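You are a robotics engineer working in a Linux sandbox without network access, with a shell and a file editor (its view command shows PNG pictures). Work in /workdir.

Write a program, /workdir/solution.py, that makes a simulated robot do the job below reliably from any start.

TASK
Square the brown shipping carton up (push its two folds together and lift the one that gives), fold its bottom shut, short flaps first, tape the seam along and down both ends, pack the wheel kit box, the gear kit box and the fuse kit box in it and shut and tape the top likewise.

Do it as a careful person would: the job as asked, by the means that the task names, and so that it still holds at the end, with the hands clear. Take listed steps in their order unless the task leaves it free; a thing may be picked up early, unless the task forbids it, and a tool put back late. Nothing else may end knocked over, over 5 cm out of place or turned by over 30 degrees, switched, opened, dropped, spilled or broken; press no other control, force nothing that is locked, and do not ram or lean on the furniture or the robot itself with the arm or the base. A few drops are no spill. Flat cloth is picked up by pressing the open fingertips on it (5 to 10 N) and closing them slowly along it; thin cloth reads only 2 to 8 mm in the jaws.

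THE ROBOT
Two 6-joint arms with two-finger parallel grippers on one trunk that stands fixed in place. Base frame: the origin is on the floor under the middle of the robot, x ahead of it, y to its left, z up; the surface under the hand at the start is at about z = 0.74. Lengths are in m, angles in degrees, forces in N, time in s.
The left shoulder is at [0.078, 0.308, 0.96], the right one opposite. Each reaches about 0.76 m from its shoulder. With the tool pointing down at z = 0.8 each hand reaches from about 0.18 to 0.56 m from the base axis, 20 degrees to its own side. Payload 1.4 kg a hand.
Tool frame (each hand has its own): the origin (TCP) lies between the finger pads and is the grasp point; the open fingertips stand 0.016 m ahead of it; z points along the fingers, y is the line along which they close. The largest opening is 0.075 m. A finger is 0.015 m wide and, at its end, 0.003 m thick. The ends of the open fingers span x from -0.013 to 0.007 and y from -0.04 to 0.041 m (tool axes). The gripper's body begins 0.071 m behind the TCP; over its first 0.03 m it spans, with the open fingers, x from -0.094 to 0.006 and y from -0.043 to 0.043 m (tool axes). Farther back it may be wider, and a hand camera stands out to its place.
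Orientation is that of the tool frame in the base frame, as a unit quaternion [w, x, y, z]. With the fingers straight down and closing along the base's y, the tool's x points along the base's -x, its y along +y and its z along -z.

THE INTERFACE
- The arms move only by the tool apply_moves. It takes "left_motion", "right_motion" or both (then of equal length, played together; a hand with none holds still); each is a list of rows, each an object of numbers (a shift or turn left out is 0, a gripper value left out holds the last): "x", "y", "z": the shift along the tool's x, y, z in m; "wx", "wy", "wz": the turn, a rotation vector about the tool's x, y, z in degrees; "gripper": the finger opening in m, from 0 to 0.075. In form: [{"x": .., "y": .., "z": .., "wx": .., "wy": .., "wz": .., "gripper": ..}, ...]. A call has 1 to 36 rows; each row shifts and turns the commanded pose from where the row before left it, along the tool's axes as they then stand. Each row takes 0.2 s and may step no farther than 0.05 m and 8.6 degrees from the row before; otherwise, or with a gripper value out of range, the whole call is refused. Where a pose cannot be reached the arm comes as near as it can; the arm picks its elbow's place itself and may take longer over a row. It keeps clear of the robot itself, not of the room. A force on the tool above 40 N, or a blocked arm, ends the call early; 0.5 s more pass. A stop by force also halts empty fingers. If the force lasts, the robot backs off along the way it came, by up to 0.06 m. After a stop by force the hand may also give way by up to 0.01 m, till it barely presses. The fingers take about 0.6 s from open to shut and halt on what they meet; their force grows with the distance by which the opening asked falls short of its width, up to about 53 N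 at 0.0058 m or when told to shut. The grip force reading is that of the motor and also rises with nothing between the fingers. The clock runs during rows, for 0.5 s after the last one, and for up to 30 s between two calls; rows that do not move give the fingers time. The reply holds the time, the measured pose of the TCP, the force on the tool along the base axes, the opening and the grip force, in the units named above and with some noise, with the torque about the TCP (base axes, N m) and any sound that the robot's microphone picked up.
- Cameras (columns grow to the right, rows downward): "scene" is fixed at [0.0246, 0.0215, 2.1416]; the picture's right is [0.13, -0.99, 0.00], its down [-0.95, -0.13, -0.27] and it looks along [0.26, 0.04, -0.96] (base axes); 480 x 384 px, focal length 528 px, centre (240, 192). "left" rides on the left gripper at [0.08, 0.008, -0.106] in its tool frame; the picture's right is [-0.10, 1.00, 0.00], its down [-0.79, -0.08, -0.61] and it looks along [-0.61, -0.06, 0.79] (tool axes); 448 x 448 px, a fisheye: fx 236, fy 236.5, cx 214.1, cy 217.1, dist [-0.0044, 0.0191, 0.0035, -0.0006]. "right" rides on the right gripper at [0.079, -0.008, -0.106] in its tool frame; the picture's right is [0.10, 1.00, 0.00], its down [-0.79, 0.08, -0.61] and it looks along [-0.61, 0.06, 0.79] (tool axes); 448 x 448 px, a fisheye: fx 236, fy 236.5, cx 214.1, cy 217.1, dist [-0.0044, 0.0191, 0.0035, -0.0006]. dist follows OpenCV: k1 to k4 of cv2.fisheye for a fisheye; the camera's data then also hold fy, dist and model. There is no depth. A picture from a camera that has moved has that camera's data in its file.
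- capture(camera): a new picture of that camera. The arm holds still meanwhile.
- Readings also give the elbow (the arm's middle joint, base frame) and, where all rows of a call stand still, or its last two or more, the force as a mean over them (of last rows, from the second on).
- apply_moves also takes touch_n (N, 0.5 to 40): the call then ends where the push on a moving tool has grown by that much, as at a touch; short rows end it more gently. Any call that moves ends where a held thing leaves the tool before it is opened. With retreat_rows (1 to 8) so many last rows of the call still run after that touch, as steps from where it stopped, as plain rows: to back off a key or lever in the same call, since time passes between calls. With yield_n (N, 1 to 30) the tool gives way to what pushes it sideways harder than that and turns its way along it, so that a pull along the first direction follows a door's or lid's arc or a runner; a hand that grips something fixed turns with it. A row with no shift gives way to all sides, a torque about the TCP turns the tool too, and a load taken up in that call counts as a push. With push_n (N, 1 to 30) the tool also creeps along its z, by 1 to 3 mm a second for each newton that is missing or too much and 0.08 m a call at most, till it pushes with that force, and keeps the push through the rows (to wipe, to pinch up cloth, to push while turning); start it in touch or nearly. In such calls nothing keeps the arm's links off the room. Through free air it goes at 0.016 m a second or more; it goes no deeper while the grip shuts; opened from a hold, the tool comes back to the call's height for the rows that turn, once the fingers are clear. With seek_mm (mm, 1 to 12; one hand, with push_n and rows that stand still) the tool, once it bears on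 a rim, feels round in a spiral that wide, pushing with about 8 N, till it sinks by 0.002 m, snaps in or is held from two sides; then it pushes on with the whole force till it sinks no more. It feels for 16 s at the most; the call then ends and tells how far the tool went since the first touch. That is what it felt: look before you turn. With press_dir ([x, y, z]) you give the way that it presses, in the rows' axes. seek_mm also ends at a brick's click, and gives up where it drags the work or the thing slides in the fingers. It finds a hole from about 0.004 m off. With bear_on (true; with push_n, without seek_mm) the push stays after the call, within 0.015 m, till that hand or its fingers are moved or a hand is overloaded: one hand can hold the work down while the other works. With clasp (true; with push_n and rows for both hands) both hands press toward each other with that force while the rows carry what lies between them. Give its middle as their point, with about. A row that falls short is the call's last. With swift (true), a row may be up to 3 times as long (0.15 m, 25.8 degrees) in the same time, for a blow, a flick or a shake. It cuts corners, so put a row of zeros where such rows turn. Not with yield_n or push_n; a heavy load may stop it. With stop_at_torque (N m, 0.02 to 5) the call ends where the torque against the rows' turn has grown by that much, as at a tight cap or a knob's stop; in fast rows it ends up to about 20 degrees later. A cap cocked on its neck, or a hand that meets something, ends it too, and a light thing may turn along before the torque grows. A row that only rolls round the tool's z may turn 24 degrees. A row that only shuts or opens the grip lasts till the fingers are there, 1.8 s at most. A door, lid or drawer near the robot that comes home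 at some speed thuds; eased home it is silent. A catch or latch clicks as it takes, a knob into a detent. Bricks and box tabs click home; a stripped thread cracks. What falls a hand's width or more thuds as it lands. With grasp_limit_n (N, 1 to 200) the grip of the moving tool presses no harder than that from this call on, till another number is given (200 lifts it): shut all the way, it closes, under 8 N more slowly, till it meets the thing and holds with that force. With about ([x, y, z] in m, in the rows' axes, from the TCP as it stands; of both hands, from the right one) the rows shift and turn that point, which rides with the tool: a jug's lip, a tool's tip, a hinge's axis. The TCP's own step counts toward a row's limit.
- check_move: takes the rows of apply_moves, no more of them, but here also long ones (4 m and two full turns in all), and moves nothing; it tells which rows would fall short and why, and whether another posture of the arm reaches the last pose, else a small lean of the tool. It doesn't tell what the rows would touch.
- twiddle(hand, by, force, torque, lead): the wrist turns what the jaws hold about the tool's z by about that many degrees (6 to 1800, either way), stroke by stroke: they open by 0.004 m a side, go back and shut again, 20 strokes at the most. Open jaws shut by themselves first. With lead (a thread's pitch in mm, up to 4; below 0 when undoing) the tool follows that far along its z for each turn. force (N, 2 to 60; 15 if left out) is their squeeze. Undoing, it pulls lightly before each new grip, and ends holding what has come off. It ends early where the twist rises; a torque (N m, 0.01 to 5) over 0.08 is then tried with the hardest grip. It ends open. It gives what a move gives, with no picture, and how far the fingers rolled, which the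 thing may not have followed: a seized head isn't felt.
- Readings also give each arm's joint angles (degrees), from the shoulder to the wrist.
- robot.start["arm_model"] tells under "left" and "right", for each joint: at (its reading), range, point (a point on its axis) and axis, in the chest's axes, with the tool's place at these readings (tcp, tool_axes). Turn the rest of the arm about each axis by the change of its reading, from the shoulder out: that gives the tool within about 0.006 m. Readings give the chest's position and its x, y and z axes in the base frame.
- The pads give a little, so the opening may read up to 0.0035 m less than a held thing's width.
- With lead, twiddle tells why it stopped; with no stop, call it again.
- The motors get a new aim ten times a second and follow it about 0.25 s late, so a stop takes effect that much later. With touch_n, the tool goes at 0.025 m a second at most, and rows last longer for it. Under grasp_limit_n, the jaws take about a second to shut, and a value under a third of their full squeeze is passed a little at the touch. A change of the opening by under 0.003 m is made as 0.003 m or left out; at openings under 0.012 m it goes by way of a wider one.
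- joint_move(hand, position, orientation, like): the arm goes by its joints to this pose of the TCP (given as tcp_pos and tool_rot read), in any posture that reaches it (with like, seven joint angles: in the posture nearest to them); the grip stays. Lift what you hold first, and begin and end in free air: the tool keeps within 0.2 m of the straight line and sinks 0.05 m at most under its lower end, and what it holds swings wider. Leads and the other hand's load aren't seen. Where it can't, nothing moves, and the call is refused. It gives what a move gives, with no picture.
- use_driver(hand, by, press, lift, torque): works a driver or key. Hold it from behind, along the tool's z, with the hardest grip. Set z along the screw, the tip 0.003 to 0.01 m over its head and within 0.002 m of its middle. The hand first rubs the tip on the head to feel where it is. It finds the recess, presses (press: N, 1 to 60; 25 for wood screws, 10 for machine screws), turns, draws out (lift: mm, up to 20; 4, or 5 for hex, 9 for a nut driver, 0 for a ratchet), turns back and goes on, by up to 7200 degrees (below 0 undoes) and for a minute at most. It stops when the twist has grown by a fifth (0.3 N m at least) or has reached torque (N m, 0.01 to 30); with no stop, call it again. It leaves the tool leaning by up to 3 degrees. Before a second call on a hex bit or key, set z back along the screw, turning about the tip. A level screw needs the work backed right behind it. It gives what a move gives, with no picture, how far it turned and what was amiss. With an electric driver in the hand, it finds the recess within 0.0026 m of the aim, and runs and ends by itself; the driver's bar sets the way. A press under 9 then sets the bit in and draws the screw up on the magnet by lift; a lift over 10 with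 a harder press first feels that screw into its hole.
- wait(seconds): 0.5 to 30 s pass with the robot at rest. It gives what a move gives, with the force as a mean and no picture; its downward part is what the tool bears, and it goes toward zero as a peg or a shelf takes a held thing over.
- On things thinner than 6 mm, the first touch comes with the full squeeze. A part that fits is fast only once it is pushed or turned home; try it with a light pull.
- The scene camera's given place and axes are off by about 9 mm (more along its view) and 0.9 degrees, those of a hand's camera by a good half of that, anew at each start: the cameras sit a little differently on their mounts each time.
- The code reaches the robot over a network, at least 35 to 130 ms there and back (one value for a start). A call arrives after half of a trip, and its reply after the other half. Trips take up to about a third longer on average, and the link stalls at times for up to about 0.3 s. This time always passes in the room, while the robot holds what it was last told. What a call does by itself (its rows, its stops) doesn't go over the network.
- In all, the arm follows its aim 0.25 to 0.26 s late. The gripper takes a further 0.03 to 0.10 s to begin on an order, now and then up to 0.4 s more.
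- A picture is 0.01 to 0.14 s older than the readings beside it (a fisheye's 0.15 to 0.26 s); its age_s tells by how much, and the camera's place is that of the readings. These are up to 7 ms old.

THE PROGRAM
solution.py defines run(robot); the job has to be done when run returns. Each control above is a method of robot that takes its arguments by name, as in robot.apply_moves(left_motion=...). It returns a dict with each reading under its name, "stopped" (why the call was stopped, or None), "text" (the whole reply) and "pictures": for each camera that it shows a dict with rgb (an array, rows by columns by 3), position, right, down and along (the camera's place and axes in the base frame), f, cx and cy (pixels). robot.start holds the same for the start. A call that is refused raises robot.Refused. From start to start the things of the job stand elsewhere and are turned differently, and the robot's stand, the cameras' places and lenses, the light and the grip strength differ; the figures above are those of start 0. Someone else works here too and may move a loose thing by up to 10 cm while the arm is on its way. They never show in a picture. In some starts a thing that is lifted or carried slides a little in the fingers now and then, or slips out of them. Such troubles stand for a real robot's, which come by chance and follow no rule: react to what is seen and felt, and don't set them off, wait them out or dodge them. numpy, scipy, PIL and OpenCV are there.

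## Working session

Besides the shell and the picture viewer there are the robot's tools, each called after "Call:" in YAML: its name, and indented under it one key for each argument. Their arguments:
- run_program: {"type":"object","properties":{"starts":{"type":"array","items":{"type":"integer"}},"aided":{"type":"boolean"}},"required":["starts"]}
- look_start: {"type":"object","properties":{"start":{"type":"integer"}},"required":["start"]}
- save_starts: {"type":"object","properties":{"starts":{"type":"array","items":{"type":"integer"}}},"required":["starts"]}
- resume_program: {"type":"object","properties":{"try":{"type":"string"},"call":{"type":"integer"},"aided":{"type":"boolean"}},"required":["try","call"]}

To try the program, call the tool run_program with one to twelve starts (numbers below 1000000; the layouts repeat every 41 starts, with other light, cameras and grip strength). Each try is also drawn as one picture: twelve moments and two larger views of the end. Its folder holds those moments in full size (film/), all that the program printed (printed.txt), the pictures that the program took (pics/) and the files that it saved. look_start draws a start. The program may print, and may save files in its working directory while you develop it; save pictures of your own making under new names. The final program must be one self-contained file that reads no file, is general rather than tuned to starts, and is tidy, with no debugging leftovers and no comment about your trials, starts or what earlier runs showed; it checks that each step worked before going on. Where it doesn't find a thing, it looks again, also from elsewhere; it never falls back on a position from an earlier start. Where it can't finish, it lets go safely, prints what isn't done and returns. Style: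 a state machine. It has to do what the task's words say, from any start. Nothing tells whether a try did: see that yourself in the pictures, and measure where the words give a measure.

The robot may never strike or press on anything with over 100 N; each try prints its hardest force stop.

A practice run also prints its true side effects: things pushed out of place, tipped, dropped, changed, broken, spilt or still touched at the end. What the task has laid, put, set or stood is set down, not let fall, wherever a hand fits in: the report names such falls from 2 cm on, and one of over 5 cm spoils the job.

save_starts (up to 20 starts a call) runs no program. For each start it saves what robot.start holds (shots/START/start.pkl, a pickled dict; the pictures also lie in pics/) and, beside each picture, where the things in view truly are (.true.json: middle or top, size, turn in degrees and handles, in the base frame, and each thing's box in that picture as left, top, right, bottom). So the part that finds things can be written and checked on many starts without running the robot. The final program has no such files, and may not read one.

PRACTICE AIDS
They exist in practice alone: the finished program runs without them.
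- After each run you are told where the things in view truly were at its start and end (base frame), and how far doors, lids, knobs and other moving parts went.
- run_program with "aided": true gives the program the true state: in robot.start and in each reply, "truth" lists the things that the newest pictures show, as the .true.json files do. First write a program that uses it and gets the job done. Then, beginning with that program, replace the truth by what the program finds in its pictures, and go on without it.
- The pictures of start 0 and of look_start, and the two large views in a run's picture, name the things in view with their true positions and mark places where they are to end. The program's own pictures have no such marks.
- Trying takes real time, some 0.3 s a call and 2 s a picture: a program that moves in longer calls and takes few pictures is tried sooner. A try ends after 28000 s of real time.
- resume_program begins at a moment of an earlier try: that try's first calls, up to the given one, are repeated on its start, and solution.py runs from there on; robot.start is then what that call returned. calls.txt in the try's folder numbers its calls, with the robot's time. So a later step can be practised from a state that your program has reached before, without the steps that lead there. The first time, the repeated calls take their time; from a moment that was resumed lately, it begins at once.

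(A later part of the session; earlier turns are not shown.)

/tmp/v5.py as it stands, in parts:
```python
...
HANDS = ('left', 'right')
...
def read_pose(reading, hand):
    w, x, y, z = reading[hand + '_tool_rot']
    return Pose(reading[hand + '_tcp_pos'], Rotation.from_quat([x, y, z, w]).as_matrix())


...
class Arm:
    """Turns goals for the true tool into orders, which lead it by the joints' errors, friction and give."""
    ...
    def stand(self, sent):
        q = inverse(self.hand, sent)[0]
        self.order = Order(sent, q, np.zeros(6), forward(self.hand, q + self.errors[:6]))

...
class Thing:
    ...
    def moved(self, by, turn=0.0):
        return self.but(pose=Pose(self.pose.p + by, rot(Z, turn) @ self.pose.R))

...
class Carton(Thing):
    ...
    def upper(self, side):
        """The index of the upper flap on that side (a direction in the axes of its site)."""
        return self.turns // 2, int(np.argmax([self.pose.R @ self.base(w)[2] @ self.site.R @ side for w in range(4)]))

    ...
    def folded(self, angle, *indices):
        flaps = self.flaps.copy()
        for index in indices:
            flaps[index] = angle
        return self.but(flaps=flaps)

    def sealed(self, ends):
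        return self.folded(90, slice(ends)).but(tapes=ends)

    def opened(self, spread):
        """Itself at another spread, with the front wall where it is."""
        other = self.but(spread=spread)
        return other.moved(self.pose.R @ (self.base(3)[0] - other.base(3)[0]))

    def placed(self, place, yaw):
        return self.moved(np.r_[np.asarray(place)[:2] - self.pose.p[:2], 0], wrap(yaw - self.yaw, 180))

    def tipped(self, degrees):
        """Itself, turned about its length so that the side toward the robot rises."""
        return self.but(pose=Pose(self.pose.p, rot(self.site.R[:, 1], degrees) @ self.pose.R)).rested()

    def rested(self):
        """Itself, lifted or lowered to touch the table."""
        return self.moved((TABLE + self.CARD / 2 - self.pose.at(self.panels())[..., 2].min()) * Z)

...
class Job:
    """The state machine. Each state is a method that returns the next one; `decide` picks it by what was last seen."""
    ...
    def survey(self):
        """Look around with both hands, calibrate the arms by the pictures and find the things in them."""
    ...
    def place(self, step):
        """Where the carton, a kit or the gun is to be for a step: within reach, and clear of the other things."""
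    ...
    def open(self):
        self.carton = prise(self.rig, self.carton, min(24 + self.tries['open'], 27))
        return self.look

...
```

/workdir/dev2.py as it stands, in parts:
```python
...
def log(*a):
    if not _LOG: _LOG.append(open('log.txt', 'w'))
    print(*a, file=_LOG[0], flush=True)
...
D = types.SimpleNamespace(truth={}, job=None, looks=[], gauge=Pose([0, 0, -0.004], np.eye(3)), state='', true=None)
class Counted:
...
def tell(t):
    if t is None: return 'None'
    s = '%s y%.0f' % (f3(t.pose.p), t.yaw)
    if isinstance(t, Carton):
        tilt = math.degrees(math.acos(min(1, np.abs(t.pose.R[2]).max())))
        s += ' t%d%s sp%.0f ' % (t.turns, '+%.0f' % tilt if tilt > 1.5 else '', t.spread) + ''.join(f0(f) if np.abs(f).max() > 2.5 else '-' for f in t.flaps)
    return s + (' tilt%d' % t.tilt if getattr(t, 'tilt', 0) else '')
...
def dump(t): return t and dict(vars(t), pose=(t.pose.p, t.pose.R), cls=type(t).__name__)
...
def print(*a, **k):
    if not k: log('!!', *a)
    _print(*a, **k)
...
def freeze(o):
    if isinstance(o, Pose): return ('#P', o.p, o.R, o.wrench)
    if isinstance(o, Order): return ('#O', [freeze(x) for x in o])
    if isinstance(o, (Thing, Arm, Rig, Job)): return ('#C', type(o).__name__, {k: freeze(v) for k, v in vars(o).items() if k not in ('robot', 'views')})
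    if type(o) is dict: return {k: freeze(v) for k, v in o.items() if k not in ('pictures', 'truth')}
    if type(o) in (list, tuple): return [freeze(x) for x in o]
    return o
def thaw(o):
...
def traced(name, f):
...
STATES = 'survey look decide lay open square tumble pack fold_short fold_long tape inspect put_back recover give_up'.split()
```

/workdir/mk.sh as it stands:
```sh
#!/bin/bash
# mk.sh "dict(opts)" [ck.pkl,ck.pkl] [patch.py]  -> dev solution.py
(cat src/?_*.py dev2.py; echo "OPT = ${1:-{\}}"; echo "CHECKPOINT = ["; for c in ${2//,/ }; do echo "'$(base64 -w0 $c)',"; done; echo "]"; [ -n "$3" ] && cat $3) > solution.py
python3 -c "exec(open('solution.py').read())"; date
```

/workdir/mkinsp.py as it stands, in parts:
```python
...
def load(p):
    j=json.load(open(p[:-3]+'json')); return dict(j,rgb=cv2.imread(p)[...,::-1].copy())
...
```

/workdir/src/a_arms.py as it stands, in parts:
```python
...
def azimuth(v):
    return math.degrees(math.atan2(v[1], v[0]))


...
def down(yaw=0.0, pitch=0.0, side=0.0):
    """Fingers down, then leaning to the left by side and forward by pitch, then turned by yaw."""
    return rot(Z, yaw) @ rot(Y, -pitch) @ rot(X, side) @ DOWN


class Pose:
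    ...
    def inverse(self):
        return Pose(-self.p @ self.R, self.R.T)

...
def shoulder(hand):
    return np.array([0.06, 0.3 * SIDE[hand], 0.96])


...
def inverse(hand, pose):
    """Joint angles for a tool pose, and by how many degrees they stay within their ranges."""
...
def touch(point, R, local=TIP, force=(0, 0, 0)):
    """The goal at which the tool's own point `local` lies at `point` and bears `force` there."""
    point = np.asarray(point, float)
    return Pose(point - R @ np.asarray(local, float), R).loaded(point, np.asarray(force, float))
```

```bash
cd /workdir && sed -n '/^class Thing/,/^class Carton/p' src/d_things.py | head -120; sed -n '/^class Gun/,$p' src/d_things.py
```

```text
class Thing:
    """Something with a pose, edges (lines) that pictures show and faces (panels) that hide them, in its own axes.

    screens are other things' faces that may hide it.
    support tells how well the last pictures bore it out in all, and fit for each spot; it is seen from a fit of `sure` on.
    """
    spacing, period, sure, screens = 0.006, 360, 0.22, np.zeros((0, 4, 3))

    def __init__(self, pose):
        self.pose, self.support, self.fit = pose, 0.0, 0.0

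    def but(self, **changes):
        other = copy.copy(self)
        vars(other).update(changes)
        return other

    def moved(self, by, turn=0.0):
        return self.but(pose=Pose(self.pose.p + by, rot(Z, turn) @ self.pose.R))

    @property
    def yaw(self):
        return azimuth(self.pose.R[:, 0])

    def panels(self):
        return np.zeros((0, 4, 3))

    def unhidden(self, points, view):
        return ~hidden(points, view.pose.p, np.vstack([self.pose.at(self.panels()), self.screens]))

    def seen(self, view):
        """The points of its edges that face the camera, and their directions."""
        points, directions = dotted(self.pose.at(self.lines()), self.spacing)
        free = self.unhidden(points, view)
        return points[free], directions[free]

    def evidence(self, views, rough=False):
        """The support that the pictures give its edges, and how much of them they show; no spot counts twice."""
        total = np.zeros(2)
        for view in views:
            points, directions = self.seen(view)
            at, way, _ = view.crossing(points, directions)
            weight = view.shows(points) / np.exp(-cdist(at.T, at.T, 'sqeuclidean') / 18).sum(1)
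            total += weight @ view.sample(way, at, rough), weight.sum()
        return total

    def rated(self, views):
        support, shown = self.evidence(views)
        support *= self.likeness(views)
        return self.but(support=support, fit=support / max(shown, 20))

    def likeness(self, views):
        return 1.0

    def nearby(self, views, step, shifts, turn, turns, rough=True, count=1):
        """Itself at the best peaks in a grid of places and turns around where it is."""
        offsets, angles = np.arange(-shifts, shifts + 1) * step, np.arange(-turns, turns + 1) * turn
        grid = np.stack(np.meshgrid(offsets, offsets, 0, indexing='ij'), -1)
        scores = np.zeros((len(angles), len(offsets), len(offsets)))
        for view in views:
            points, directions = self.seen(view)
            for layer, R in zip(scores, (rot(Z, angle) for angle in angles)):
                layer += view.support(self.pose.p + (points - self.pose.p) @ R.T, directions @ R.T, grid, rough).sum(-1)
        return [self.moved(grid[i, j, 0], angles[k]) for k, i, j in peaks(scores, 5, count)]

    def snapped(self, views, reach, swing):
        """Itself, moved on the table to where its edges lie on those of the pictures."""
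        turn = math.degrees(0.004 / np.linalg.norm(self.lines()[..., :2], axis=-1).max())
        [thing] = self.nearby(views, 0.004, round(reach / 0.004), turn, round(swing / turn))
        [thing] = thing.nearby(views, 0.0015, 3, turn / 3, 3, False)
        return thing.nearby(views, 0.0005, 2, turn / 9, 2, False)[0].rated(views)

    def candidates(self, views, count):
        """The places on the table that its level edges fit best."""
        cell = 0.004
        cells = np.stack(np.meshgrid(np.arange(0.15, 0.8, cell), np.arange(-0.85, 0.45, cell), [0], indexing='ij'), -1)
        cells = cells[:, :, 0]
        ways = np.array([heading(way * 180 / WAYS) for way in range(WAYS)])[:, None]

        @functools.cache
        def plan(z):
            total, count = np.zeros((WAYS,) + cells.shape[:2], np.float32), 1
            for view in views:
                shown = view.shows(cells + z * Z) & (np.linalg.norm(cells + z * Z - view.pose.p, axis=-1) < 0.55)
                total[:, shown] += view.support(cells[shown] + z * Z, ways, rough=True)
                count = count + shown
            return np.pad(total / count, [(0, 0), (64, 64), (64, 64)]).astype(np.float32)

        points, directions = dotted(self.pose.at(self.outline()), 1.5 * self.spacing)
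        angles = np.arange(0, self.period, math.degrees(0.006 / np.linalg.norm((points - self.pose.p)[:, :2], axis=1).max()))
        scores = np.zeros((len(angles),) + cells.shape[:2], np.float32)
        for score, angle in zip(scores, angles):
            spots = 64 + np.round((points - self.pose.p) @ rot(Z, angle).T / cell).astype(int)
            for (i, j, _), z, direction in zip(spots, np.round(points[:, 2] / 0.003) * 0.003, directions):
                way = round((azimuth(direction) + angle) * WAYS / 180) % WAYS
                score += plan(z)[way, i:i + score.shape[0], j:j + score.shape[1]]
        return [self.moved((cells[i, j] - self.pose.p) * [1, 1, 0], angles[k]) for k, i, j in peaks(scores, 7, count)]

    def outline(self):
        return self.lines()

    def found(self, views):
        return best(thing.snapped(views, 0.004, 3) for thing in self.candidates(views, 5))

    def refined(self, views):
        return self.snapped(views, 0.024, 10)

    def checked(self, views):
        return self.snapped(views, 0.008, 4)

    def near(self, other, distance, turn):
        return (np.linalg.norm((self.pose.p - other.pose.p)[:2]) < distance
                and abs(wrap(self.yaw - other.yaw, self.period)) < turn)


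def best(things):
    return max(things, key=lambda thing: thing.support)


class Kit(Thing):
    """A small box with a white label on its top; its pose is that of its foot, its seat its place in the row on the mat."""
class Gun(Thing):
    """The tape gun on its side: x runs from the handle to the nose, and the origin is at the handle's height."""
    ROLL, ROLLER, GRIP, CENTRE = (0.037, 0.01, 0.02), (0.14, -0.0505, -0.002), (-0.05, -0.017, 0), (0.015, 0, 0)
    name, sure, width, squeeze, weight, rise, on_edge = 'tape gun', 0.28, 0.023, 200, 4.3, 0.075, False

    def __init__(self):
        super().__init__(Pose([0, 0, TABLE + 0.029], np.eye(3)))

    def lines(self):
        if not self.on_edge:
            handle = ring(rectangle(0.129, 0.02, 0.012)) + (-0.0875, -0.017, 0)
            return np.vstack([handle] + [circle(*self.ROLL, radius) for radius in (0.054, 0.037)])
        rims = np.vstack([circle(*self.ROLL[:2], z, 0.054)[:12] for z in (0.02, -0.024)])
        handle = ring(rectangle(0.129, 0.024, 0)) @ rot(X, 90) + (-0.0875, -0.007, 0)
        return Pose(0.014 * Z, rot(Y, -7) @ rot(X, 90)).at(np.vstack([handle, rims]))

    def refined(self, views):
        """After a slip it may stand on its edge, with the side that it should lie on to its left."""
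        seen = Thing.refined(self.but(on_edge=False), views)
        guesses = self.but(on_edge=True).nearby(views, 0.006, 15, 5, 14, count=5) if seen.fit < self.sure else []
        return best([seen] + [guess.checked(views) for guess in guesses])


class Carton(Thing):
    """A tube of four walls with a flap at either end of each: x runs along it, z to its bottom end.

    spread is the angle between the front and the left wall (90 when square); flaps[end][wall] are the flaps' angles
    inward, for the ends (bottom, top) and the walls (left, back, right, front); tapes is the number of taped ends.
    """
    name, spacing = 'carton', 0.008
    LENGTH, WIDTH, FLAP, CARD = 0.22, 0.15, 0.075, 0.003
    HINGE = (0.047, 0.051, 0.047, 0.051)
    LEEWAY, WEIGHTS = np.array([15, 15, 4, 6, 4, 12, 12, 12, 12]), np.array([3, 3, 8, 3, 5, 2, 2, 2, 2])

    def __init__(self):
        super().__init__(Pose([0, 0, TABLE + 0.0065], np.column_stack([Y, -Z, -X])))
        self.spread, self.flaps, self.tapes = 2.0, np.zeros((2, 4)), 0

    def base(self, wall):
        """The middle of a wall, the direction along it and its outward normal, in the carton's axes."""
        across, along = self.WIDTH / 2 * heading(self.spread), self.LENGTH / 2 * X
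        corners = [along + across, along - across, -along - across, -along + across]
        a, b = corners[wall], corners[(wall + 1) % 4]
        normal = np.cross(Z, unit(b - a))
        return (a + b) / 2 + self.CARD / 2 * normal, (b - a) / 2, normal

    def wall(self, wall):
        middle, half, _ = self.base(wall)
        rise = self.HINGE[wall] * Z
        return middle + np.array([-half - rise, half - rise, half + rise, -half + rise])

    def flap(self, end, wall):
        middle, half, normal = self.base(wall)
        out, angle = (1 - 2 * end) * Z, self.flaps[end, wall]
        half, leaf = half - self.CARD * unit(half), self.FLAP * (cos(angle) * out - sin(angle) * normal)
        return middle + self.HINGE[wall] * out + np.array([-half, half, half + leaf, -half + leaf])

    def panels(self):
        return np.array([self.wall(w) for w in range(4)] + [self.flap(e, w) for e in range(2) for w in range(4)])

    def lines(self):
        if self.spread < 10:
            return self.outline()
        panels = self.panels()
        long = panels[5:5 + 4 * self.tapes:2]
        return np.vstack([panels[:4, 1:3], 0.3 * long[:, :2] + 0.7 * long[:, :1:-1]] + [ring(flap) for flap in panels[4:]])

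    def outline(self):
        """Of the flat carton: the upper layer."""
        return np.vstack([self.wall(0)[None, 1:3]] + [ring(self.flap(e, w)) for e in range(2) for w in range(2)])

    @property
    def site(self):
        """Level axes at its centre, with y along it to the robot's left."""
        return Pose(self.pose.p, rot(Z, wrap(self.yaw - 90, 180)))

    @property
    def foot(self):
        """The same axes on the table, under the middle of the front wall."""
        return Pose(self.pose.at(self.base(3)[0]) * [1, 1, 0] + TABLE * Z, self.site.R)

    @property
    def turns(self):
        """Quarter turns from lying on the front wall: 1 is bottom up, 3 upright."""
        return round(math.atan2(self.pose.R[2, 2], -self.pose.R[2, 1]) / (math.pi / 2)) % 4

    def upper(self, side):
        """The index of the upper flap on that side (a direction in the axes of its site)."""
        return self.turns // 2, int(np.argmax([self.pose.R @ self.base(w)[2] @ self.site.R @ side for w in range(4)]))

    def bends(self, *sides):
        return [self.flaps[self.upper(side)] for side in sides]

    def folded(self, angle, *indices):
        flaps = self.flaps.copy()
        for index in indices:
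            flaps[index] = angle
        return self.but(flaps=flaps)

    def sealed(self, ends):
        return self.folded(90, slice(ends)).but(tapes=ends)

    def opened(self, spread):
        """Itself at another spread, with the front wall where it is."""
        other = self.but(spread=spread)
        return other.moved(self.pose.R @ (self.base(3)[0] - other.base(3)[0]))

    def placed(self, place, yaw):
        return self.moved(np.r_[np.asarray(place)[:2] - self.pose.p[:2], 0], wrap(yaw - self.yaw, 180))

    def tipped(self, degrees):
        """Itself, turned about its length so that the side toward the robot rises."""
        return self.but(pose=Pose(self.pose.p, rot(self.site.R[:, 1], degrees) @ self.pose.R)).rested()

    def rested(self):
        """Itself, lifted or lowered to touch the table."""
        return self.moved((TABLE + self.CARD / 2 - self.pose.at(self.panels())[..., 2].min()) * Z)

    def varied(self, change):
        """Itself, changed in place (three values, mm), direction, spread and upper flaps (degrees)."""
        other = self.moved(change[:3] / 1000, change[3])
        if self.spread < 10:
            return other
        flaps = self.flaps.copy()
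        flaps[self.turns // 2] += change[5:] * (self.turns % 2)
        other = other.but(spread=np.clip(self.spread + change[4], 12, 135), flaps=flaps)
        return other.moved((other.rested().pose.p - self.rested().pose.p) * Z)

    def change_from(self, other):
        return np.r_[1000 * (self.pose.p - other.pose.p)[:2], 1000 * (self.pose.p - self.rested().pose.p)[2],
                     wrap(self.yaw - other.yaw), self.spread - other.spread, (self.flaps - other.flaps)[self.turns // 2]]

    def likelihood(self, views, expected, rough=False):
        return self.evidence(views, rough)[0] - self.WEIGHTS @ np.log1p((self.change_from(expected) / self.LEEWAY) ** 2)

    def drawn_in(self, views, expected, width):
        """One step toward the edges that the pictures show within `width` pixels of its own."""
        points, directions = dotted(self.pose.at(self.lines()), self.spacing)
        others = [dotted(other.pose.at(other.lines()), self.spacing)[0] for other in map(self.varied, 0.1 * np.eye(9))]
        offsets, change = np.linspace(-width, width, 4 * width + 1)[:, None], self.change_from(expected)
        pull = 10 * self.WEIGHTS / (self.LEEWAY ** 2 + change ** 2)
        normal, target = np.diag(pull + 0.02), -pull * change
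        for view in views:
            free = self.unhidden(points, view) & view.shows(points)
            at, way, across = view.crossing(points[free], directions[free])
            support = view.sample(way, at[:, None] + offsets * across[:, None])
            odds = np.exp(6 * support - 2 * (offsets / width) ** 2)
            miss, weight = (odds * offsets).sum(0) / odds.sum(0), np.maximum((odds * support).sum(0) / odds.sum(0), 0)
            slope = np.array([10 * ((view.project(other[free]) - at) * across).sum(0) for other in others])
            normal, target = normal + (slope * weight) @ slope.T, target + (slope * weight) @ miss
        return self.varied(np.linalg.solve(normal, target))

    def fitted(self, views, expected):
        carton = self
        for width in (6, 4, 3):
            carton = carton.drawn_in(views, expected, width)
        for wall in range(4 if self.turns % 2 else 0):
            bent = [carton.folded(angle, (self.turns // 2, wall)) for angle in range(-6, 105, 6)]
            carton = max([carton] + bent, key=lambda c: c.likelihood(views, expected))
        for width in (3, 2, 2):
            carton = carton.drawn_in(views, expected, width)
        return carton.rated(views)

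    def refined(self, views, swing=15):
        guesses = self.nearby(views, 0.008, 14, 3, swing // 3, count=6)
        for change in (-12, 12) if self.spread > 10 else ():
            guesses += self.varied(change * np.eye(9)[4]).nearby(views, 0.008, 4, 3, 4, count=2)
        guesses.sort(key=lambda guess: -guess.likelihood(views, self, True))
        fits = (guess.fitted(views, self) for guess in [self] + guesses[:3])
        return max(fits, key=lambda fit: fit.likelihood(views, self))

    def holds(self, kit):
        return (np.abs(self.site.local(kit.pose.p)[:2]) < (self.WIDTH / 2, self.LENGTH / 2)).all()

    def bare_spots(self, views):
        """How many spots along the seam and down the end walls look like the card beside them, in a view from the left
        end and one from the right: the tape is redder than that, or glints where it lies level."""
        contrasts = collections.defaultdict(list)
        for view, side in zip(views, (1, -1)):
            site = self.fitted([view], self).site
            spots = [((0, side * k * 0.008, 0.054), Z) for k in range(-12, 14)]
            spots += [((0, side * 0.113, z), side * Y) for z in (0.036, 0.027, 0.018)]
            for spot, normal in spots:
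                points = site.at(spot + np.outer((-0.017, -0.01, 0.01, 0.017, -0.046, -0.036, 0.036, 0.046), X))
                if unit(site.local(view.pose.p) - spot) @ normal > 0.08 and view.shows(points).all():
                    light = np.log(view.colours(points) + 5)
                    change = light[:4] - np.median(light[4:], 0)
                    contrasts[spot].append(np.mean(np.linalg.norm(change, axis=1) if normal[2] else change @ (X - Z)))
        return sum(max(shown) < 0.085 for shown in contrasts.values())


def kits():
    return [Kit('wheel kit box', (0.09, 0.055, 0.034), 215, 0), Kit('gear kit box', (0.095, 0.052, 0.04), 20, 0.09),
            Kit('fuse kit box', (0.075, 0.045, 0.028), 125, -0.09)]
```

```bash
cd /workdir && ls runs/085_start209/pics | head -24 | tr '\n' ' '; cat runs/085_start209/pics/$(ls runs/085_start209/pics | grep json | sed -n 5p); echo; sed -n 1,30p runs/085_start209/calls.txt | tr '\n' ';'; sed -n '/^class View/,/^def /p' src/c_calib.py | head -40; ls shots | head -50 | tr '\n' ' '
```

```text
000_left.json 000_left.png 000_right.json 000_right.png 000_scene.json 000_scene.png 002_left.json 002_left.png 003_right.json 003_right.png 006_left.json 006_left.png 007_right.json 007_right.png 010_left.json 010_left.png 011_right.json 011_right.png 013_left.json 013_left.png 014_right.json 014_right.png 017_left.json 017_left.png {"position": [0.3111, -0.2954, 1.0017], "right": [0.7927, -0.297, 0.5325], "down": [-0.4038, -0.9101, 0.0933], "along": [0.4569, -0.289, -0.8413], "f": 236.0, "cx": 214.1, "cy": 217.1, "fy": 236.5, "dist": [-0.0044, 0.0191, 0.0035, -0.0006], "model": "fisheye", "age_s": 0.249}
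1 4.6 s apply_moves;2 4.6 s capture;3 4.7 s capture;4 9.5 s apply_moves;5 9.5 s capture;6 9.6 s capture;7 14.9 s apply_moves;8 15.0 s capture;9 15.0 s capture;10 19.8 s apply_moves;11 19.9 s capture;12 19.9 s capture;13 24.9 s apply_moves;14 25.0 s capture;15 25.1 s capture;16 29.4 s apply_moves;17 29.5 s capture;18 29.6 s capture;19 33.1 s apply_moves;20 33.2 s capture;21 33.2 s capture;22 37.2 s apply_moves;23 37.3 s capture;24 37.3 s capture;25 63.0 s apply_moves;26 63.0 s capture;27 63.1 s capture;28 66.4 s apply_moves;29 71.1 s apply_moves;30 73.1 s apply_moves;class View:
    """A hand camera's picture, the joint angles that it was taken at, and the camera's pose."""

    def __init__(self, picture, hand, q):
        self.rgb, self.hand, self.q, self.pose = picture['rgb'], hand, q, None
        self.focal, self.centre = np.array([picture['f'], picture['fy']]), np.array([picture['cx'], picture['cy']])
        self.lens = np.r_[picture['dist'][::-1], 1]

    def rays(self, pixels):
        """Directions in the camera's own axes."""
        v = (np.asarray(pixels, float) - self.centre) / self.focal
        radius, angles = np.linalg.norm(v, axis=-1, keepdims=True) + 1e-9, np.linspace(0, 1.5, 400)
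        angle = np.interp(radius, angles * np.polyval(self.lens, angles ** 2), angles)
        return np.concatenate([v / radius * np.sin(angle), np.cos(angle)], -1)

    def project(self, points):
        """The rows and the columns at which the points appear."""
        x, y, z = np.moveaxis(self.pose.local(points).astype(np.float32), -1, 0)
        off = np.sqrt(x * x + y * y) + 1e-9
        angle = np.minimum(np.arctan2(off, z), 1.5)
        scale = angle * np.polyval(self.lens.astype(np.float32), angle * angle) / off
        return np.array([self.centre[1] + self.focal[1] * scale * y, self.centre[0] + self.focal[0] * scale * x])

    def clear(self):
        """Mask of the pixels that show neither the gripper nor the lens's rim."""
        mask = np.zeros(self.rgb.shape[:2], np.uint8)
        cv2.circle(mask, tuple(map(int, self.centre)), 245, 1, -1)
        gripper = [(142, 178), (166, 178), (170, 290), (262, 290), (262, 178), (290, 178), (378, 290), (335, 448),
                   (85, 448), (50, 290)]
        return cv2.fillPoly(mask, [np.array(gripper)], 0)

    def features(self):
        grey = cv2.createCLAHE(2.0, (6, 6)).apply(cv2.cvtColor(self.rgb, cv2.COLOR_RGB2GRAY))
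        spots, marks = cv2.SIFT_create(1500, contrastThreshold=0.02).detectAndCompute(grey, self.clear)
        return self.rays([spot.pt for spot in spots]), np.sqrt(marks / marks.sum(1, keepdims=True))

    def edges(self):
        """For each direction and pixel, how much more a step or line runs that way than by chance: sharp, blurred."""
0 1 10 11 12 123 126 13 138 14 141 145 147 149 15 150 152 153 154 157 158 159 16 161 162 163 17 172 174 176 179 18 185 19 191 197 2 20 21 22 23 24 25 26 27 28 29 3 30 31 
```

View /workdir/runs/085_start209/pics/512_right.png

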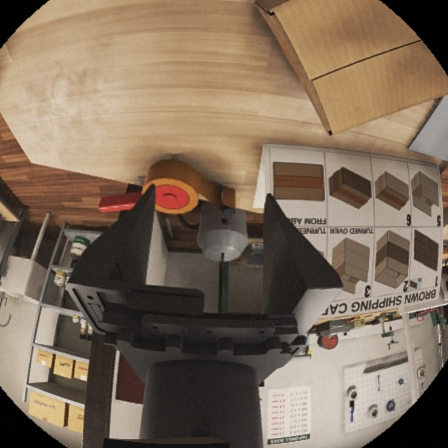

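Call:
save_starts:
  starts: [209]

```text
shots/209: start.pkl, pics/000_scene.true.json, pics/000_right.true.json, pics/000_left.true.json
```

```bash
cd /workdir && export OMP_NUM_THREADS=1 && cat > mkck.py <<'EOF'
"""mkck.py RUN_startN start : survey offline from the run's pictures -> /tmp/survey.pkl"""
import sys, glob, json, pickle
from PIL import Image
src = ''.join(open(f).read() for f in sorted(glob.glob('src/?_*.py'))) + open('dev2.py').read() + '\nOPT={}\nCHECKPOINT=[]\n'
exec(src)
d = 'runs/' + sys.argv[1]
start = pickle.load(open('shots/%s/start.pkl' % sys.argv[2], 'rb'))
P = [p for p in sorted(glob.glob(d + '/pics/*.png'), key=lambda p: int(p.split('/')[-1].split('_')[0])) if not p.split('/')[-1].startswith('000')]
class Fake:
    class Refused(Exception): pass
    def __init__(s): s.start, s.k = start, 0
    def apply_moves(s, **k): return dict(start, stopped=None, text='')
    def capture(s, camera):
        p = P[s.k]; s.k += 1; assert camera in p
        pic = json.load(open(p[:-3] + 'json')); pic['rgb'] = np.array(Image.open(p).convert('RGB'))
        return dict(pictures={camera: pic}, text='')
job = Job(Counted(Fake())); D.job = job; D.state = 'survey'; job.tries['survey'] = 1
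print(job.survey().__name__, job.mat, tell(job.carton), tell(job.gun), [a.errors.round(1) for a in job.rig.arms.values()])
pickle.dump(freeze(job), open('/tmp/survey.pkl', 'wb'))
EOF
python3 mkck.py 085_start209 209; rm -f log.txt
```

```text
look [0.4775 0.1415 0.744 ] [0.516 -0.280 0.742] y90 t0 sp2 -- [0.509 -0.553 0.765] y19 [array([-1.4,  0.5, -0.4, -0.2, -1.2, -0.6, -0.1,  0.1,  0.1, -0. , -0. ,
       -0. ]), array([ 0.6,  0.4, -0.9, -2.1, -1. ,  1.6,  0.2, -0.1, -0. ,  0. ,  0. ,
       -0. ])]
```

```bash
cd /workdir && export OMP_NUM_THREADS=1 && cat > pt/far.py <<EOF
SURVEYED = '$(base64 -w0 /tmp/survey.pkl)'
def run(robot):
    job = Job(Counted(robot, 457)); old = thaw(pickle.loads(base64.b64decode(SURVEYED))); D.job = job
    for hand, arm in job.rig.arms.items() if False else (): pass
    job.rig.arms = old.rig.arms
    for hand, arm in job.rig.arms.items(): arm.stand(read_pose(robot.start, hand))
    job.rig.adrift = set(HANDS)
    job.mat, job.kits, job.gun_home, job.taped, job.packed = old.mat, old.kits, old.gun, 1, 3
    job.gun = old.gun.moved(np.array([0.1, 0.1, 0]))
    c = old.carton.opened(90).tipped(90).tipped(90).tipped(90).sealed(1).placed(job.place('tape'), 127)
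    job.carton = c.folded(90, c.upper(Y), c.upper(-Y)).folded(55, c.upper(X), c.upper(-X)).rested().placed(job.place('tape'), 127)
    Job.survey = functools.wraps(Job.survey)(lambda j: j.look)
    for name in STATES:
        if hasattr(Job, name) and name != 'survey': setattr(Job, name, traced(name, getattr(Job, name)))
    try: job.run()
    except Exception: log('!!', [(x.name, x.lineno) for x in traceback.extract_tb(sys.exc_info()[2])][2:], repr(sys.exc_info()[1])[:200])
    log('== end #%d t%.0f' % (job.rig.robot.n, job.rig.reading['time']))
    pickle.dump(D.looks, open('looks.pkl', 'wb'))
_arm_init = Arm.__init__
def _init(a, hand, start):
    a.hand, a.errors, a.opening, a.mount, a.order = hand, np.zeros(12), 0.075, None, None
Arm.__init__ = _init
EOF
sed -n 452,460p runs/085_start209/calls.txt; ./mk.sh "dict()" "" pt/far.py
```

```text
452 1013.9 s apply_moves
453 1014.6 s joint_move
454 1015.4 s joint_move
455 1018.4 s apply_moves
456 1018.5 s capture
457 1018.5 s capture
458 1023.9 s apply_moves
459 1026.7 s apply_moves
460 1028.0 s apply_moves
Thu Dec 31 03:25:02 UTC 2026
```

Call:
resume_program:
  try: "085_start209"
  call: 455
  aided: true

```text
start 209: the program ran to its end; ended at 1237 s after 105 calls; force stops 0; side effects: none; picture: runs/087_start209/film.png
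truly, at the start (base frame, m): brown shipping carton middle [0.508, -0.215, 0.742], turned -91.0 degrees; wheel kit box middle [0.475, 0.135, 0.765], turned -90.0 degrees; brown shipping carton inside top [0.463, -0.215, 0.818], turned -91.0 degrees; gear kit box middle [0.567, 0.135, 0.768], turned -90.0 degrees; fuse kit box middle [0.387, 0.135, 0.762], turned -90.0 degrees; oak board middle [0.4, 0.39, 0.865], turned -90.0 degrees; brown shipping carton left bottom flap middle [0.423, -0.179, 0.748], turned to 0.0 degrees (shut 90.0, open 0.0); brown shipping carton front bottom flap middle [0.419, -0.214, 0.742], turned to 0.0 degrees (shut 90.0, open 0.0); brown shipping carton left wall middle [0.508, -0.18, 0.748], turned to 2.0 degrees (shut 90.0, open 0.0); brown shipping carton back bottom flap middle [0.417, -0.364, 0.751], turned to 0.0 degrees (shut 90.0, open 0.0); battery lead middle [0.494, 0.573, 0.854], turned -90.0 degrees; brown shipping carton back wall middle [0.506, -0.365, 0.751], turned to 178.0 degrees (shut 90.0, open 0.0); sanding block middle [0.56, 0.35, 0.865], turned -90.0 degrees; battery lead middle [0.53, 0.573, 0.854], turned -90.0 degrees; brown shipping carton left top flap middle [0.593, -0.181, 0.748], turned to 0.0 degrees (shut 90.0, open 0.0); brown shipping carton front top flap middle [0.597, -0.216, 0.742], turned to 0.0 degrees (shut 90.0, open 0.0)
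truly, at the end (base frame, m): brown shipping carton middle [0.491, -0.094, 0.792], turned -52.0 degrees; gear kit box middle [0.402, -0.166, 0.767], turned -44.0 degrees; brown shipping carton back top flap middle [0.395, -0.171, 0.866], turned to 53.2 degrees (shut 90.0, open 0.0); brown shipping carton left top flap middle [0.386, -0.083, 0.84], turned to 88.2 degrees (shut 90.0, open 0.0); brown shipping carton front top flap middle [0.467, -0.113, 0.866], turned to 53.3 degrees (shut 90.0, open 0.0); brown shipping carton left wall middle [0.362, -0.054, 0.792], turned to 89.1 degrees (shut 90.0, open 0.0); brown shipping carton right top flap middle [0.475, -0.201, 0.841], turned to 87.8 degrees (shut 90.0, open 0.0); brown shipping carton back wall middle [0.371, -0.19, 0.792], turned to 90.9 degrees (shut 90.0, open 0.0); brown shipping carton right wall middle [0.499, -0.231, 0.792], turned to 89.1 degrees (shut 90.0, open 0.0); brown shipping carton right bottom flap middle [0.475, -0.201, 0.745], turned to 89.7 degrees (shut 90.0, open 0.0); order board middle [0.475, 0.135, 0.744], turned -90.0 degrees; carton leaflet middle [0.744, -0.015, 0.873], turned -86.0 degrees; oak board middle [0.4, 0.39, 0.865], turned -90.0 degrees
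truly, parts that move: brown shipping carton left bottom flap turns from 90 (shut) to 0 (open) degrees: 0 at the start, 0 to 162.2 on the way, 89.7 at the end; brown shipping carton front bottom flap turns from 90 (shut) to 0 (open) degrees: 0 at the start, -1.1 to 90.5 on the way, 90 at the end; brown shipping carton left wall turns from 90 (shut) to 0 (open) degrees: 2 at the start, 2 to 135 on the way, 89.1 at the end; brown shipping carton back bottom flap turns from 90 (shut) to 0 (open) degrees: 0 at the start, -2.9 to 90.5 on the way, 90 at the end; brown shipping carton back wall turns from 90 (shut) to 0 (open) degrees: 178 at the start, 45 to 178 on the way, 90.9 at the end; brown shipping carton left top flap turns from 90 (shut) to 0 (open) degrees: 0 at the start, 0 to 146.3 on the way, 88.2 at the end; brown shipping carton front top flap turns from 90 (shut) to 0 (open) degrees: 0 at the start, -2.8 to 90.3 on the way, 53.3 at the end; brown shipping carton back top flap turns from 90 (shut) to 0 (open) degrees: 0 at the start, -1.4 to 90.3 on the way, 53.2 at the end
tape: the fingertips cannot reach there
tape: the fingertips cannot reach there
tape: the fingertips cannot reach there
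tape: the fingertips cannot reach there
tape: the fingertips cannot reach there
tape: the fingertips cannot reach there
tape: the fingertips cannot reach there
tape: the fingertips cannot reach there
tape: the fingertips cannot reach there
tape: the fingertips cannot reach there
Not done: shutting and taping its top, putting the tape gun back
```

```bash
cd /workdir; head -24 runs/087_start209/log.txt | cut -c1-170; grep -n "f tap\|r tap" runs/087_start209/log.txt | head -5; cat t_any.py | head -40
```

```text
  . #458 views_of:1 l p[0.387 -0.021 1.043] e[1 1 -2] er[0 1 0] F[-6 7 -6] ff[0 0 0] g75
  . #458 views_of:1 r p[0.341 -0.222 1.053] e[-3 -1 1] er[-1 0 0] F[-3 1 -2] ff[0 0 0] g75
  r car ?[0.437 -0.139 0.788] y128 t3 sp90 [90 90 90 90][88 54 89 54] fit0.57
== fold_long #462 t1022
== tape #462 t1022
  . #463 hold_shut:1 l p[0.404 -0.098 0.916] e[-6 6 -12] er[2 2 -1] F[6 -7 1] ff[0 0 0] g70
  . #464 hold_shut:2 l p[0.410 -0.105 0.848] e[0 -1 -2] er[0 0 0] F[0 1 16] ff[0 0 10] g70
  . #465 hold_shut:3 l p[0.408 -0.107 0.847] e[-2 -2 5] er[-1 0 0] F[-4 3 22] ff[0 0 14] g53
  . #466 views_of:1 r p[0.560 -0.435 0.953] e[2 -4 2] er[0 -1 -1] F[-7 1 -3] ff[0 0 0] g75
  r tap ?[0.712 -0.543 0.765] y86 fit0.22
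  f tap ?[0.780 -0.339 0.765] y-120 fit0.54
  c tap ?[0.780 -0.339 0.765] y-120 fit0.54
!! tape: the fingertips cannot reach there
== recover #467 t1034
  . #468 withdraw:6 l p[0.394 -0.086 0.967] e[1 -3 -1] er[-1 0 1] F[0 0 -4] ff[0 0 0] g52
  . #469 withdraw:6 r p[0.545 -0.431 0.993] e[0 -4 -5] er[0 0 -1] F[-8 1 -5] ff[0 0 0] g75
  . #470 views_of:1 l p[0.382 -0.015 1.046] e[-1 1 1] er[0 0 0] F[-8 6 -6] ff[0 0 0] g75
  . #470 views_of:1 r p[0.349 -0.214 1.056] e[5 2 4] er[1 -2 0] F[3 0 4] ff[0 0 0] g75
  r car [0.431 -0.142 0.788] y128 t3 sp89 [90 90 90 90][88 53 88 53] e[7 6] 1 s2 f[-2 1 0 1] fit0.43
== fold_long #472 t1044
== tape #472 t1044
  . #473 hold_shut:1 l p[0.405 -0.096 0.918] e[-6 7 -10] er[2 2 -1] F[6 -6 0] ff[0 0 0] g70
  . #474 hold_shut:2 l p[0.411 -0.103 0.849] e[0 0 -1] er[0 0 0] F[0 0 14] ff[0 0 10] g69
  . #475 hold_shut:3 l p[0.409 -0.104 0.847] e[-2 -2 5] er[-1 0 0] F[-2 3 23] ff[0 0 14] g53
10:  r tap ?[0.712 -0.543 0.765] y86 fit0.22
11:  f tap ?[0.780 -0.339 0.765] y-120 fit0.54
26:  r tap [0.783 -0.426 0.765] y103 e[4 83] -54 fit0.55
40:  r tap [0.783 -0.426 0.765] y103 e[2 83] -53 fit0.52
54:  r tap [0.783 -0.426 0.765] y103 e[-3 86] -43 fit0.53
import glob,sys
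for _f in sorted(glob.glob('src/?_*.py')): exec(compile(open(_f).read(),_f,'exec'))
def drag(rig,paths,press):
    if pointing('right',paths['right']) is None: raise Trouble('nodrag')
def solve(a):
    W,x,y,yaw=a; g=Gun().moved(np.array([x,y,0.]),yaw); place=np.array([max(W[0]-0.07,0.42),W[1]-0.64]); wall=W[1]-0.885; s=''
    try:
        for k in range(8):
            if handy(g,wall,3): return s or '.'
            w=turning_way(g,handy_place(g,place,wall))
            if w is None: g=draw_in(None,g,place); s+='d'
            else: g=w[1]; s+='1' if w[0].R[0,0]<0 else '2'
    except Trouble as e: return s+'X'
    return 'LOOP'
if __name__=='__main__':
    import multiprocessing; P=multiprocessing.Pool(2)
    for W in ((0.375,0.235),(0.475,0.135),(0.575,0.135)):
        print('W',W)
        for x in (0.42,0.52,0.6,0.68):
            if not W[0]-0.14<x<W[0]+0.22: continue
            for y in (-0.36,-0.52):
                print('  %.2f %.2f'%(x,y),' '.join('%-5s'%s for s in P.map(solve,[(W,x,y,yaw) for yaw in range(-180,180,30)])))
```

View /workdir/runs/087_start209/film.png

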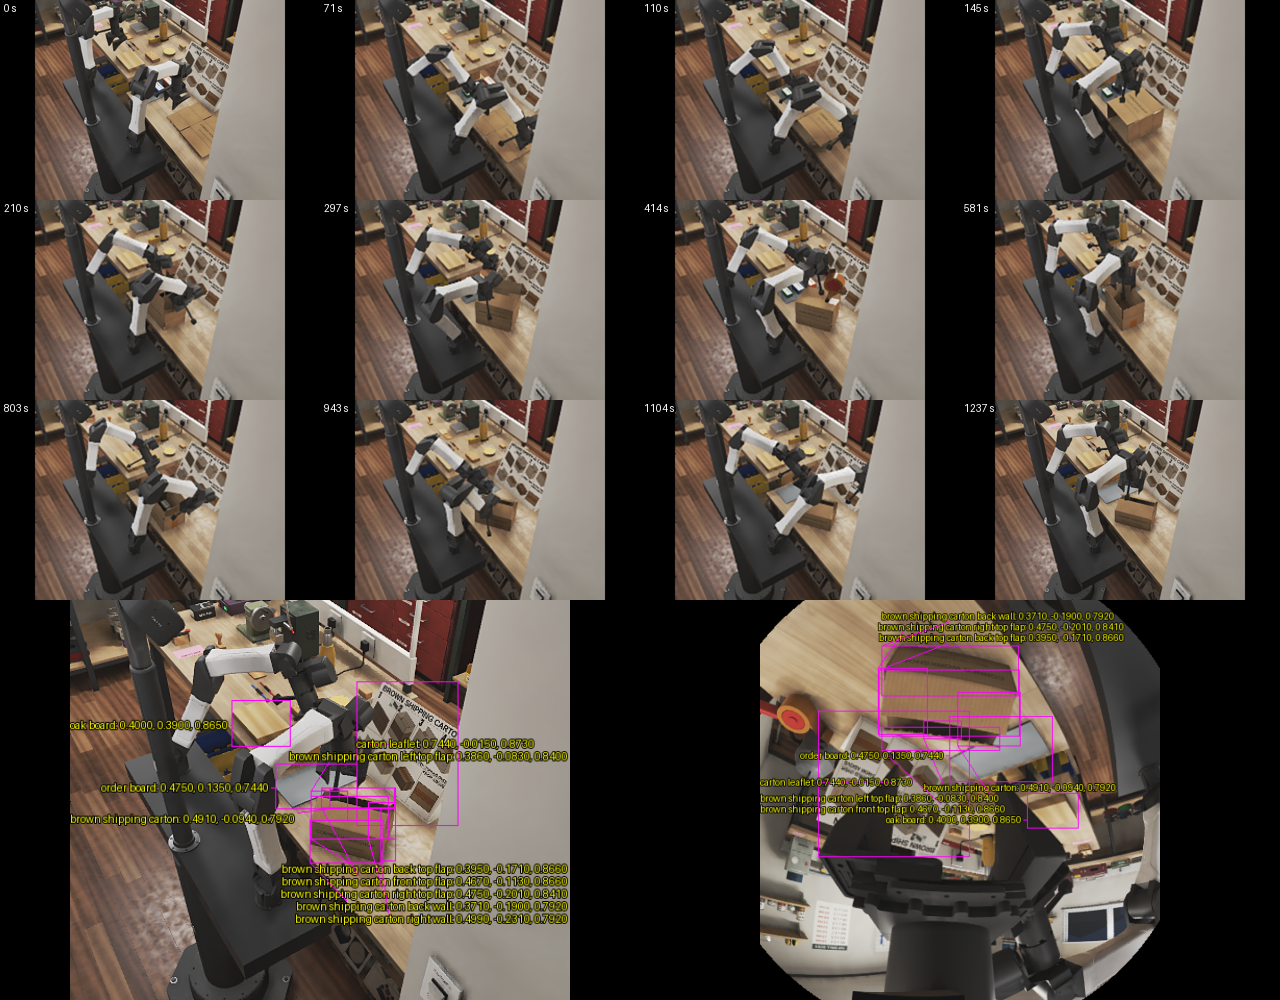

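```bash
cd /workdir && export OMP_NUM_THREADS=1 && cat > /tmp/r.py <<'EOF'
import glob
for _f in sorted(glob.glob('src/?_*.py')): exec(compile(open(_f).read(),_f,'exec'))
for x in (0.6,0.66,0.7,0.74,0.77,0.79,0.81):
    p=np.array([x,-0.39,0.787]); print(x,[ (pitch,round(inverse('right',touch(p,down(azimuth(p-shoulder('right')),pitch)))[1])) for pitch in range(30,91,10)])
EOF
python3 /tmp/r.py; sed -n '/^def inverse/,/^def /p' src/a_arms.py; sed -n '/^def touch/,/^def /p' src/a_arms.py; grep "f tap\|r tap\|c tap" runs/087_start209/log.txt | head -20
```

```text
0.6 [(30, 47), (40, 63), (50, 69), (60, 50), (70, 30), (80, 10), (90, -8)]
0.66 [(30, 12), (40, 40), (50, 56), (60, 60), (70, 40), (80, 21), (90, 4)]
0.7 [(30, -25), (40, 15), (50, 39), (60, 53), (70, 48), (80, 29), (90, 13)]
0.74 [(30, -64), (40, -21), (50, 15), (60, 36), (70, 47), (80, 38), (90, 22)]
0.77 [(30, -93), (40, -51), (50, -15), (60, 17), (70, 33), (80, 39), (90, 29)]
0.79 [(30, -113), (40, -70), (50, -32), (60, -9), (70, 20), (80, 29), (90, 30)]
0.81 [(30, -133), (40, -90), (50, -52), (60, -19), (70, 1), (80, 16), (90, 17)]
def inverse(hand, pose):
    """Joint angles for a tool pose, and by how many degrees they stay within their ranges."""
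    s = -SIDE[hand]
    w = pose.at(-HAND) - shoulder(hand)
    yaw = azimuth(w)
    pitch, a, b = Rotation.from_matrix(rot(Z, -yaw) @ pose.R).as_euler('YXZ', degrees=True)
    if pitch < -30:
        pitch += 360
    out = math.hypot(w[0], w[1]) - 0.02 - WRIST * sin(pitch)
    up = w[2] - WRIST * cos(pitch)
    span = math.hypot(out, up)
    bend = math.acos(np.clip((span ** 2 - UPPER_ARM ** 2 - FOREARM ** 2) / (2 * UPPER_ARM * FOREARM), -1, 1))
    lift = math.atan2(out, up) - math.atan2(FOREARM * math.sin(bend), UPPER_ARM + FOREARM * math.cos(bend))
    q = np.array([s * yaw, math.degrees(lift), math.degrees(bend) + FOREARM_BEND, 0.0, 90 + s * a, s * b])
    q[3] = pitch - q[1] - q[2]
    margin = min((q - JOINT_RANGE[:, 0]).min(), (JOINT_RANGE[:, 1] - q).min(), (UPPER_ARM + FOREARM - span) * 1000)
    return q, margin


def bending(hand, q, wrench):
def touch(point, R, local=TIP, force=(0, 0, 0)):
    """The goal at which the tool's own point `local` lies at `point` and bears `force` there."""
    point = np.asarray(point, float)
    return Pose(point - R @ np.asarray(local, float), R).loaded(point, np.asarray(force, float))
  r tap ?[0.712 -0.543 0.765] y86 fit0.22
  f tap ?[0.780 -0.339 0.765] y-120 fit0.54
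  c tap ?[0.780 -0.339 0.765] y-120 fit0.54
  r tap [0.783 -0.426 0.765] y103 e[4 83] -54 fit0.55
  r tap [0.783 -0.426 0.765] y103 e[2 83] -53 fit0.52
  r tap [0.783 -0.426 0.765] y103 e[-3 86] -43 fit0.53
  r tap [0.783 -0.426 0.765] y103 e[-2 86] -44 fit0.54
  r tap [0.783 -0.426 0.765] y103 e[-3 86] -43 fit0.53
  r tap [0.783 -0.426 0.765] y103 e[-2 85] -44 fit0.54
  r tap [0.783 -0.426 0.765] y103 e[-4 85] -41 fit0.53
  r tap [0.783 -0.426 0.765] y103 e[-6 86] -40 fit0.51
  r tap [0.783 -0.426 0.765] y103 e[-6 86] -39 fit0.50
```

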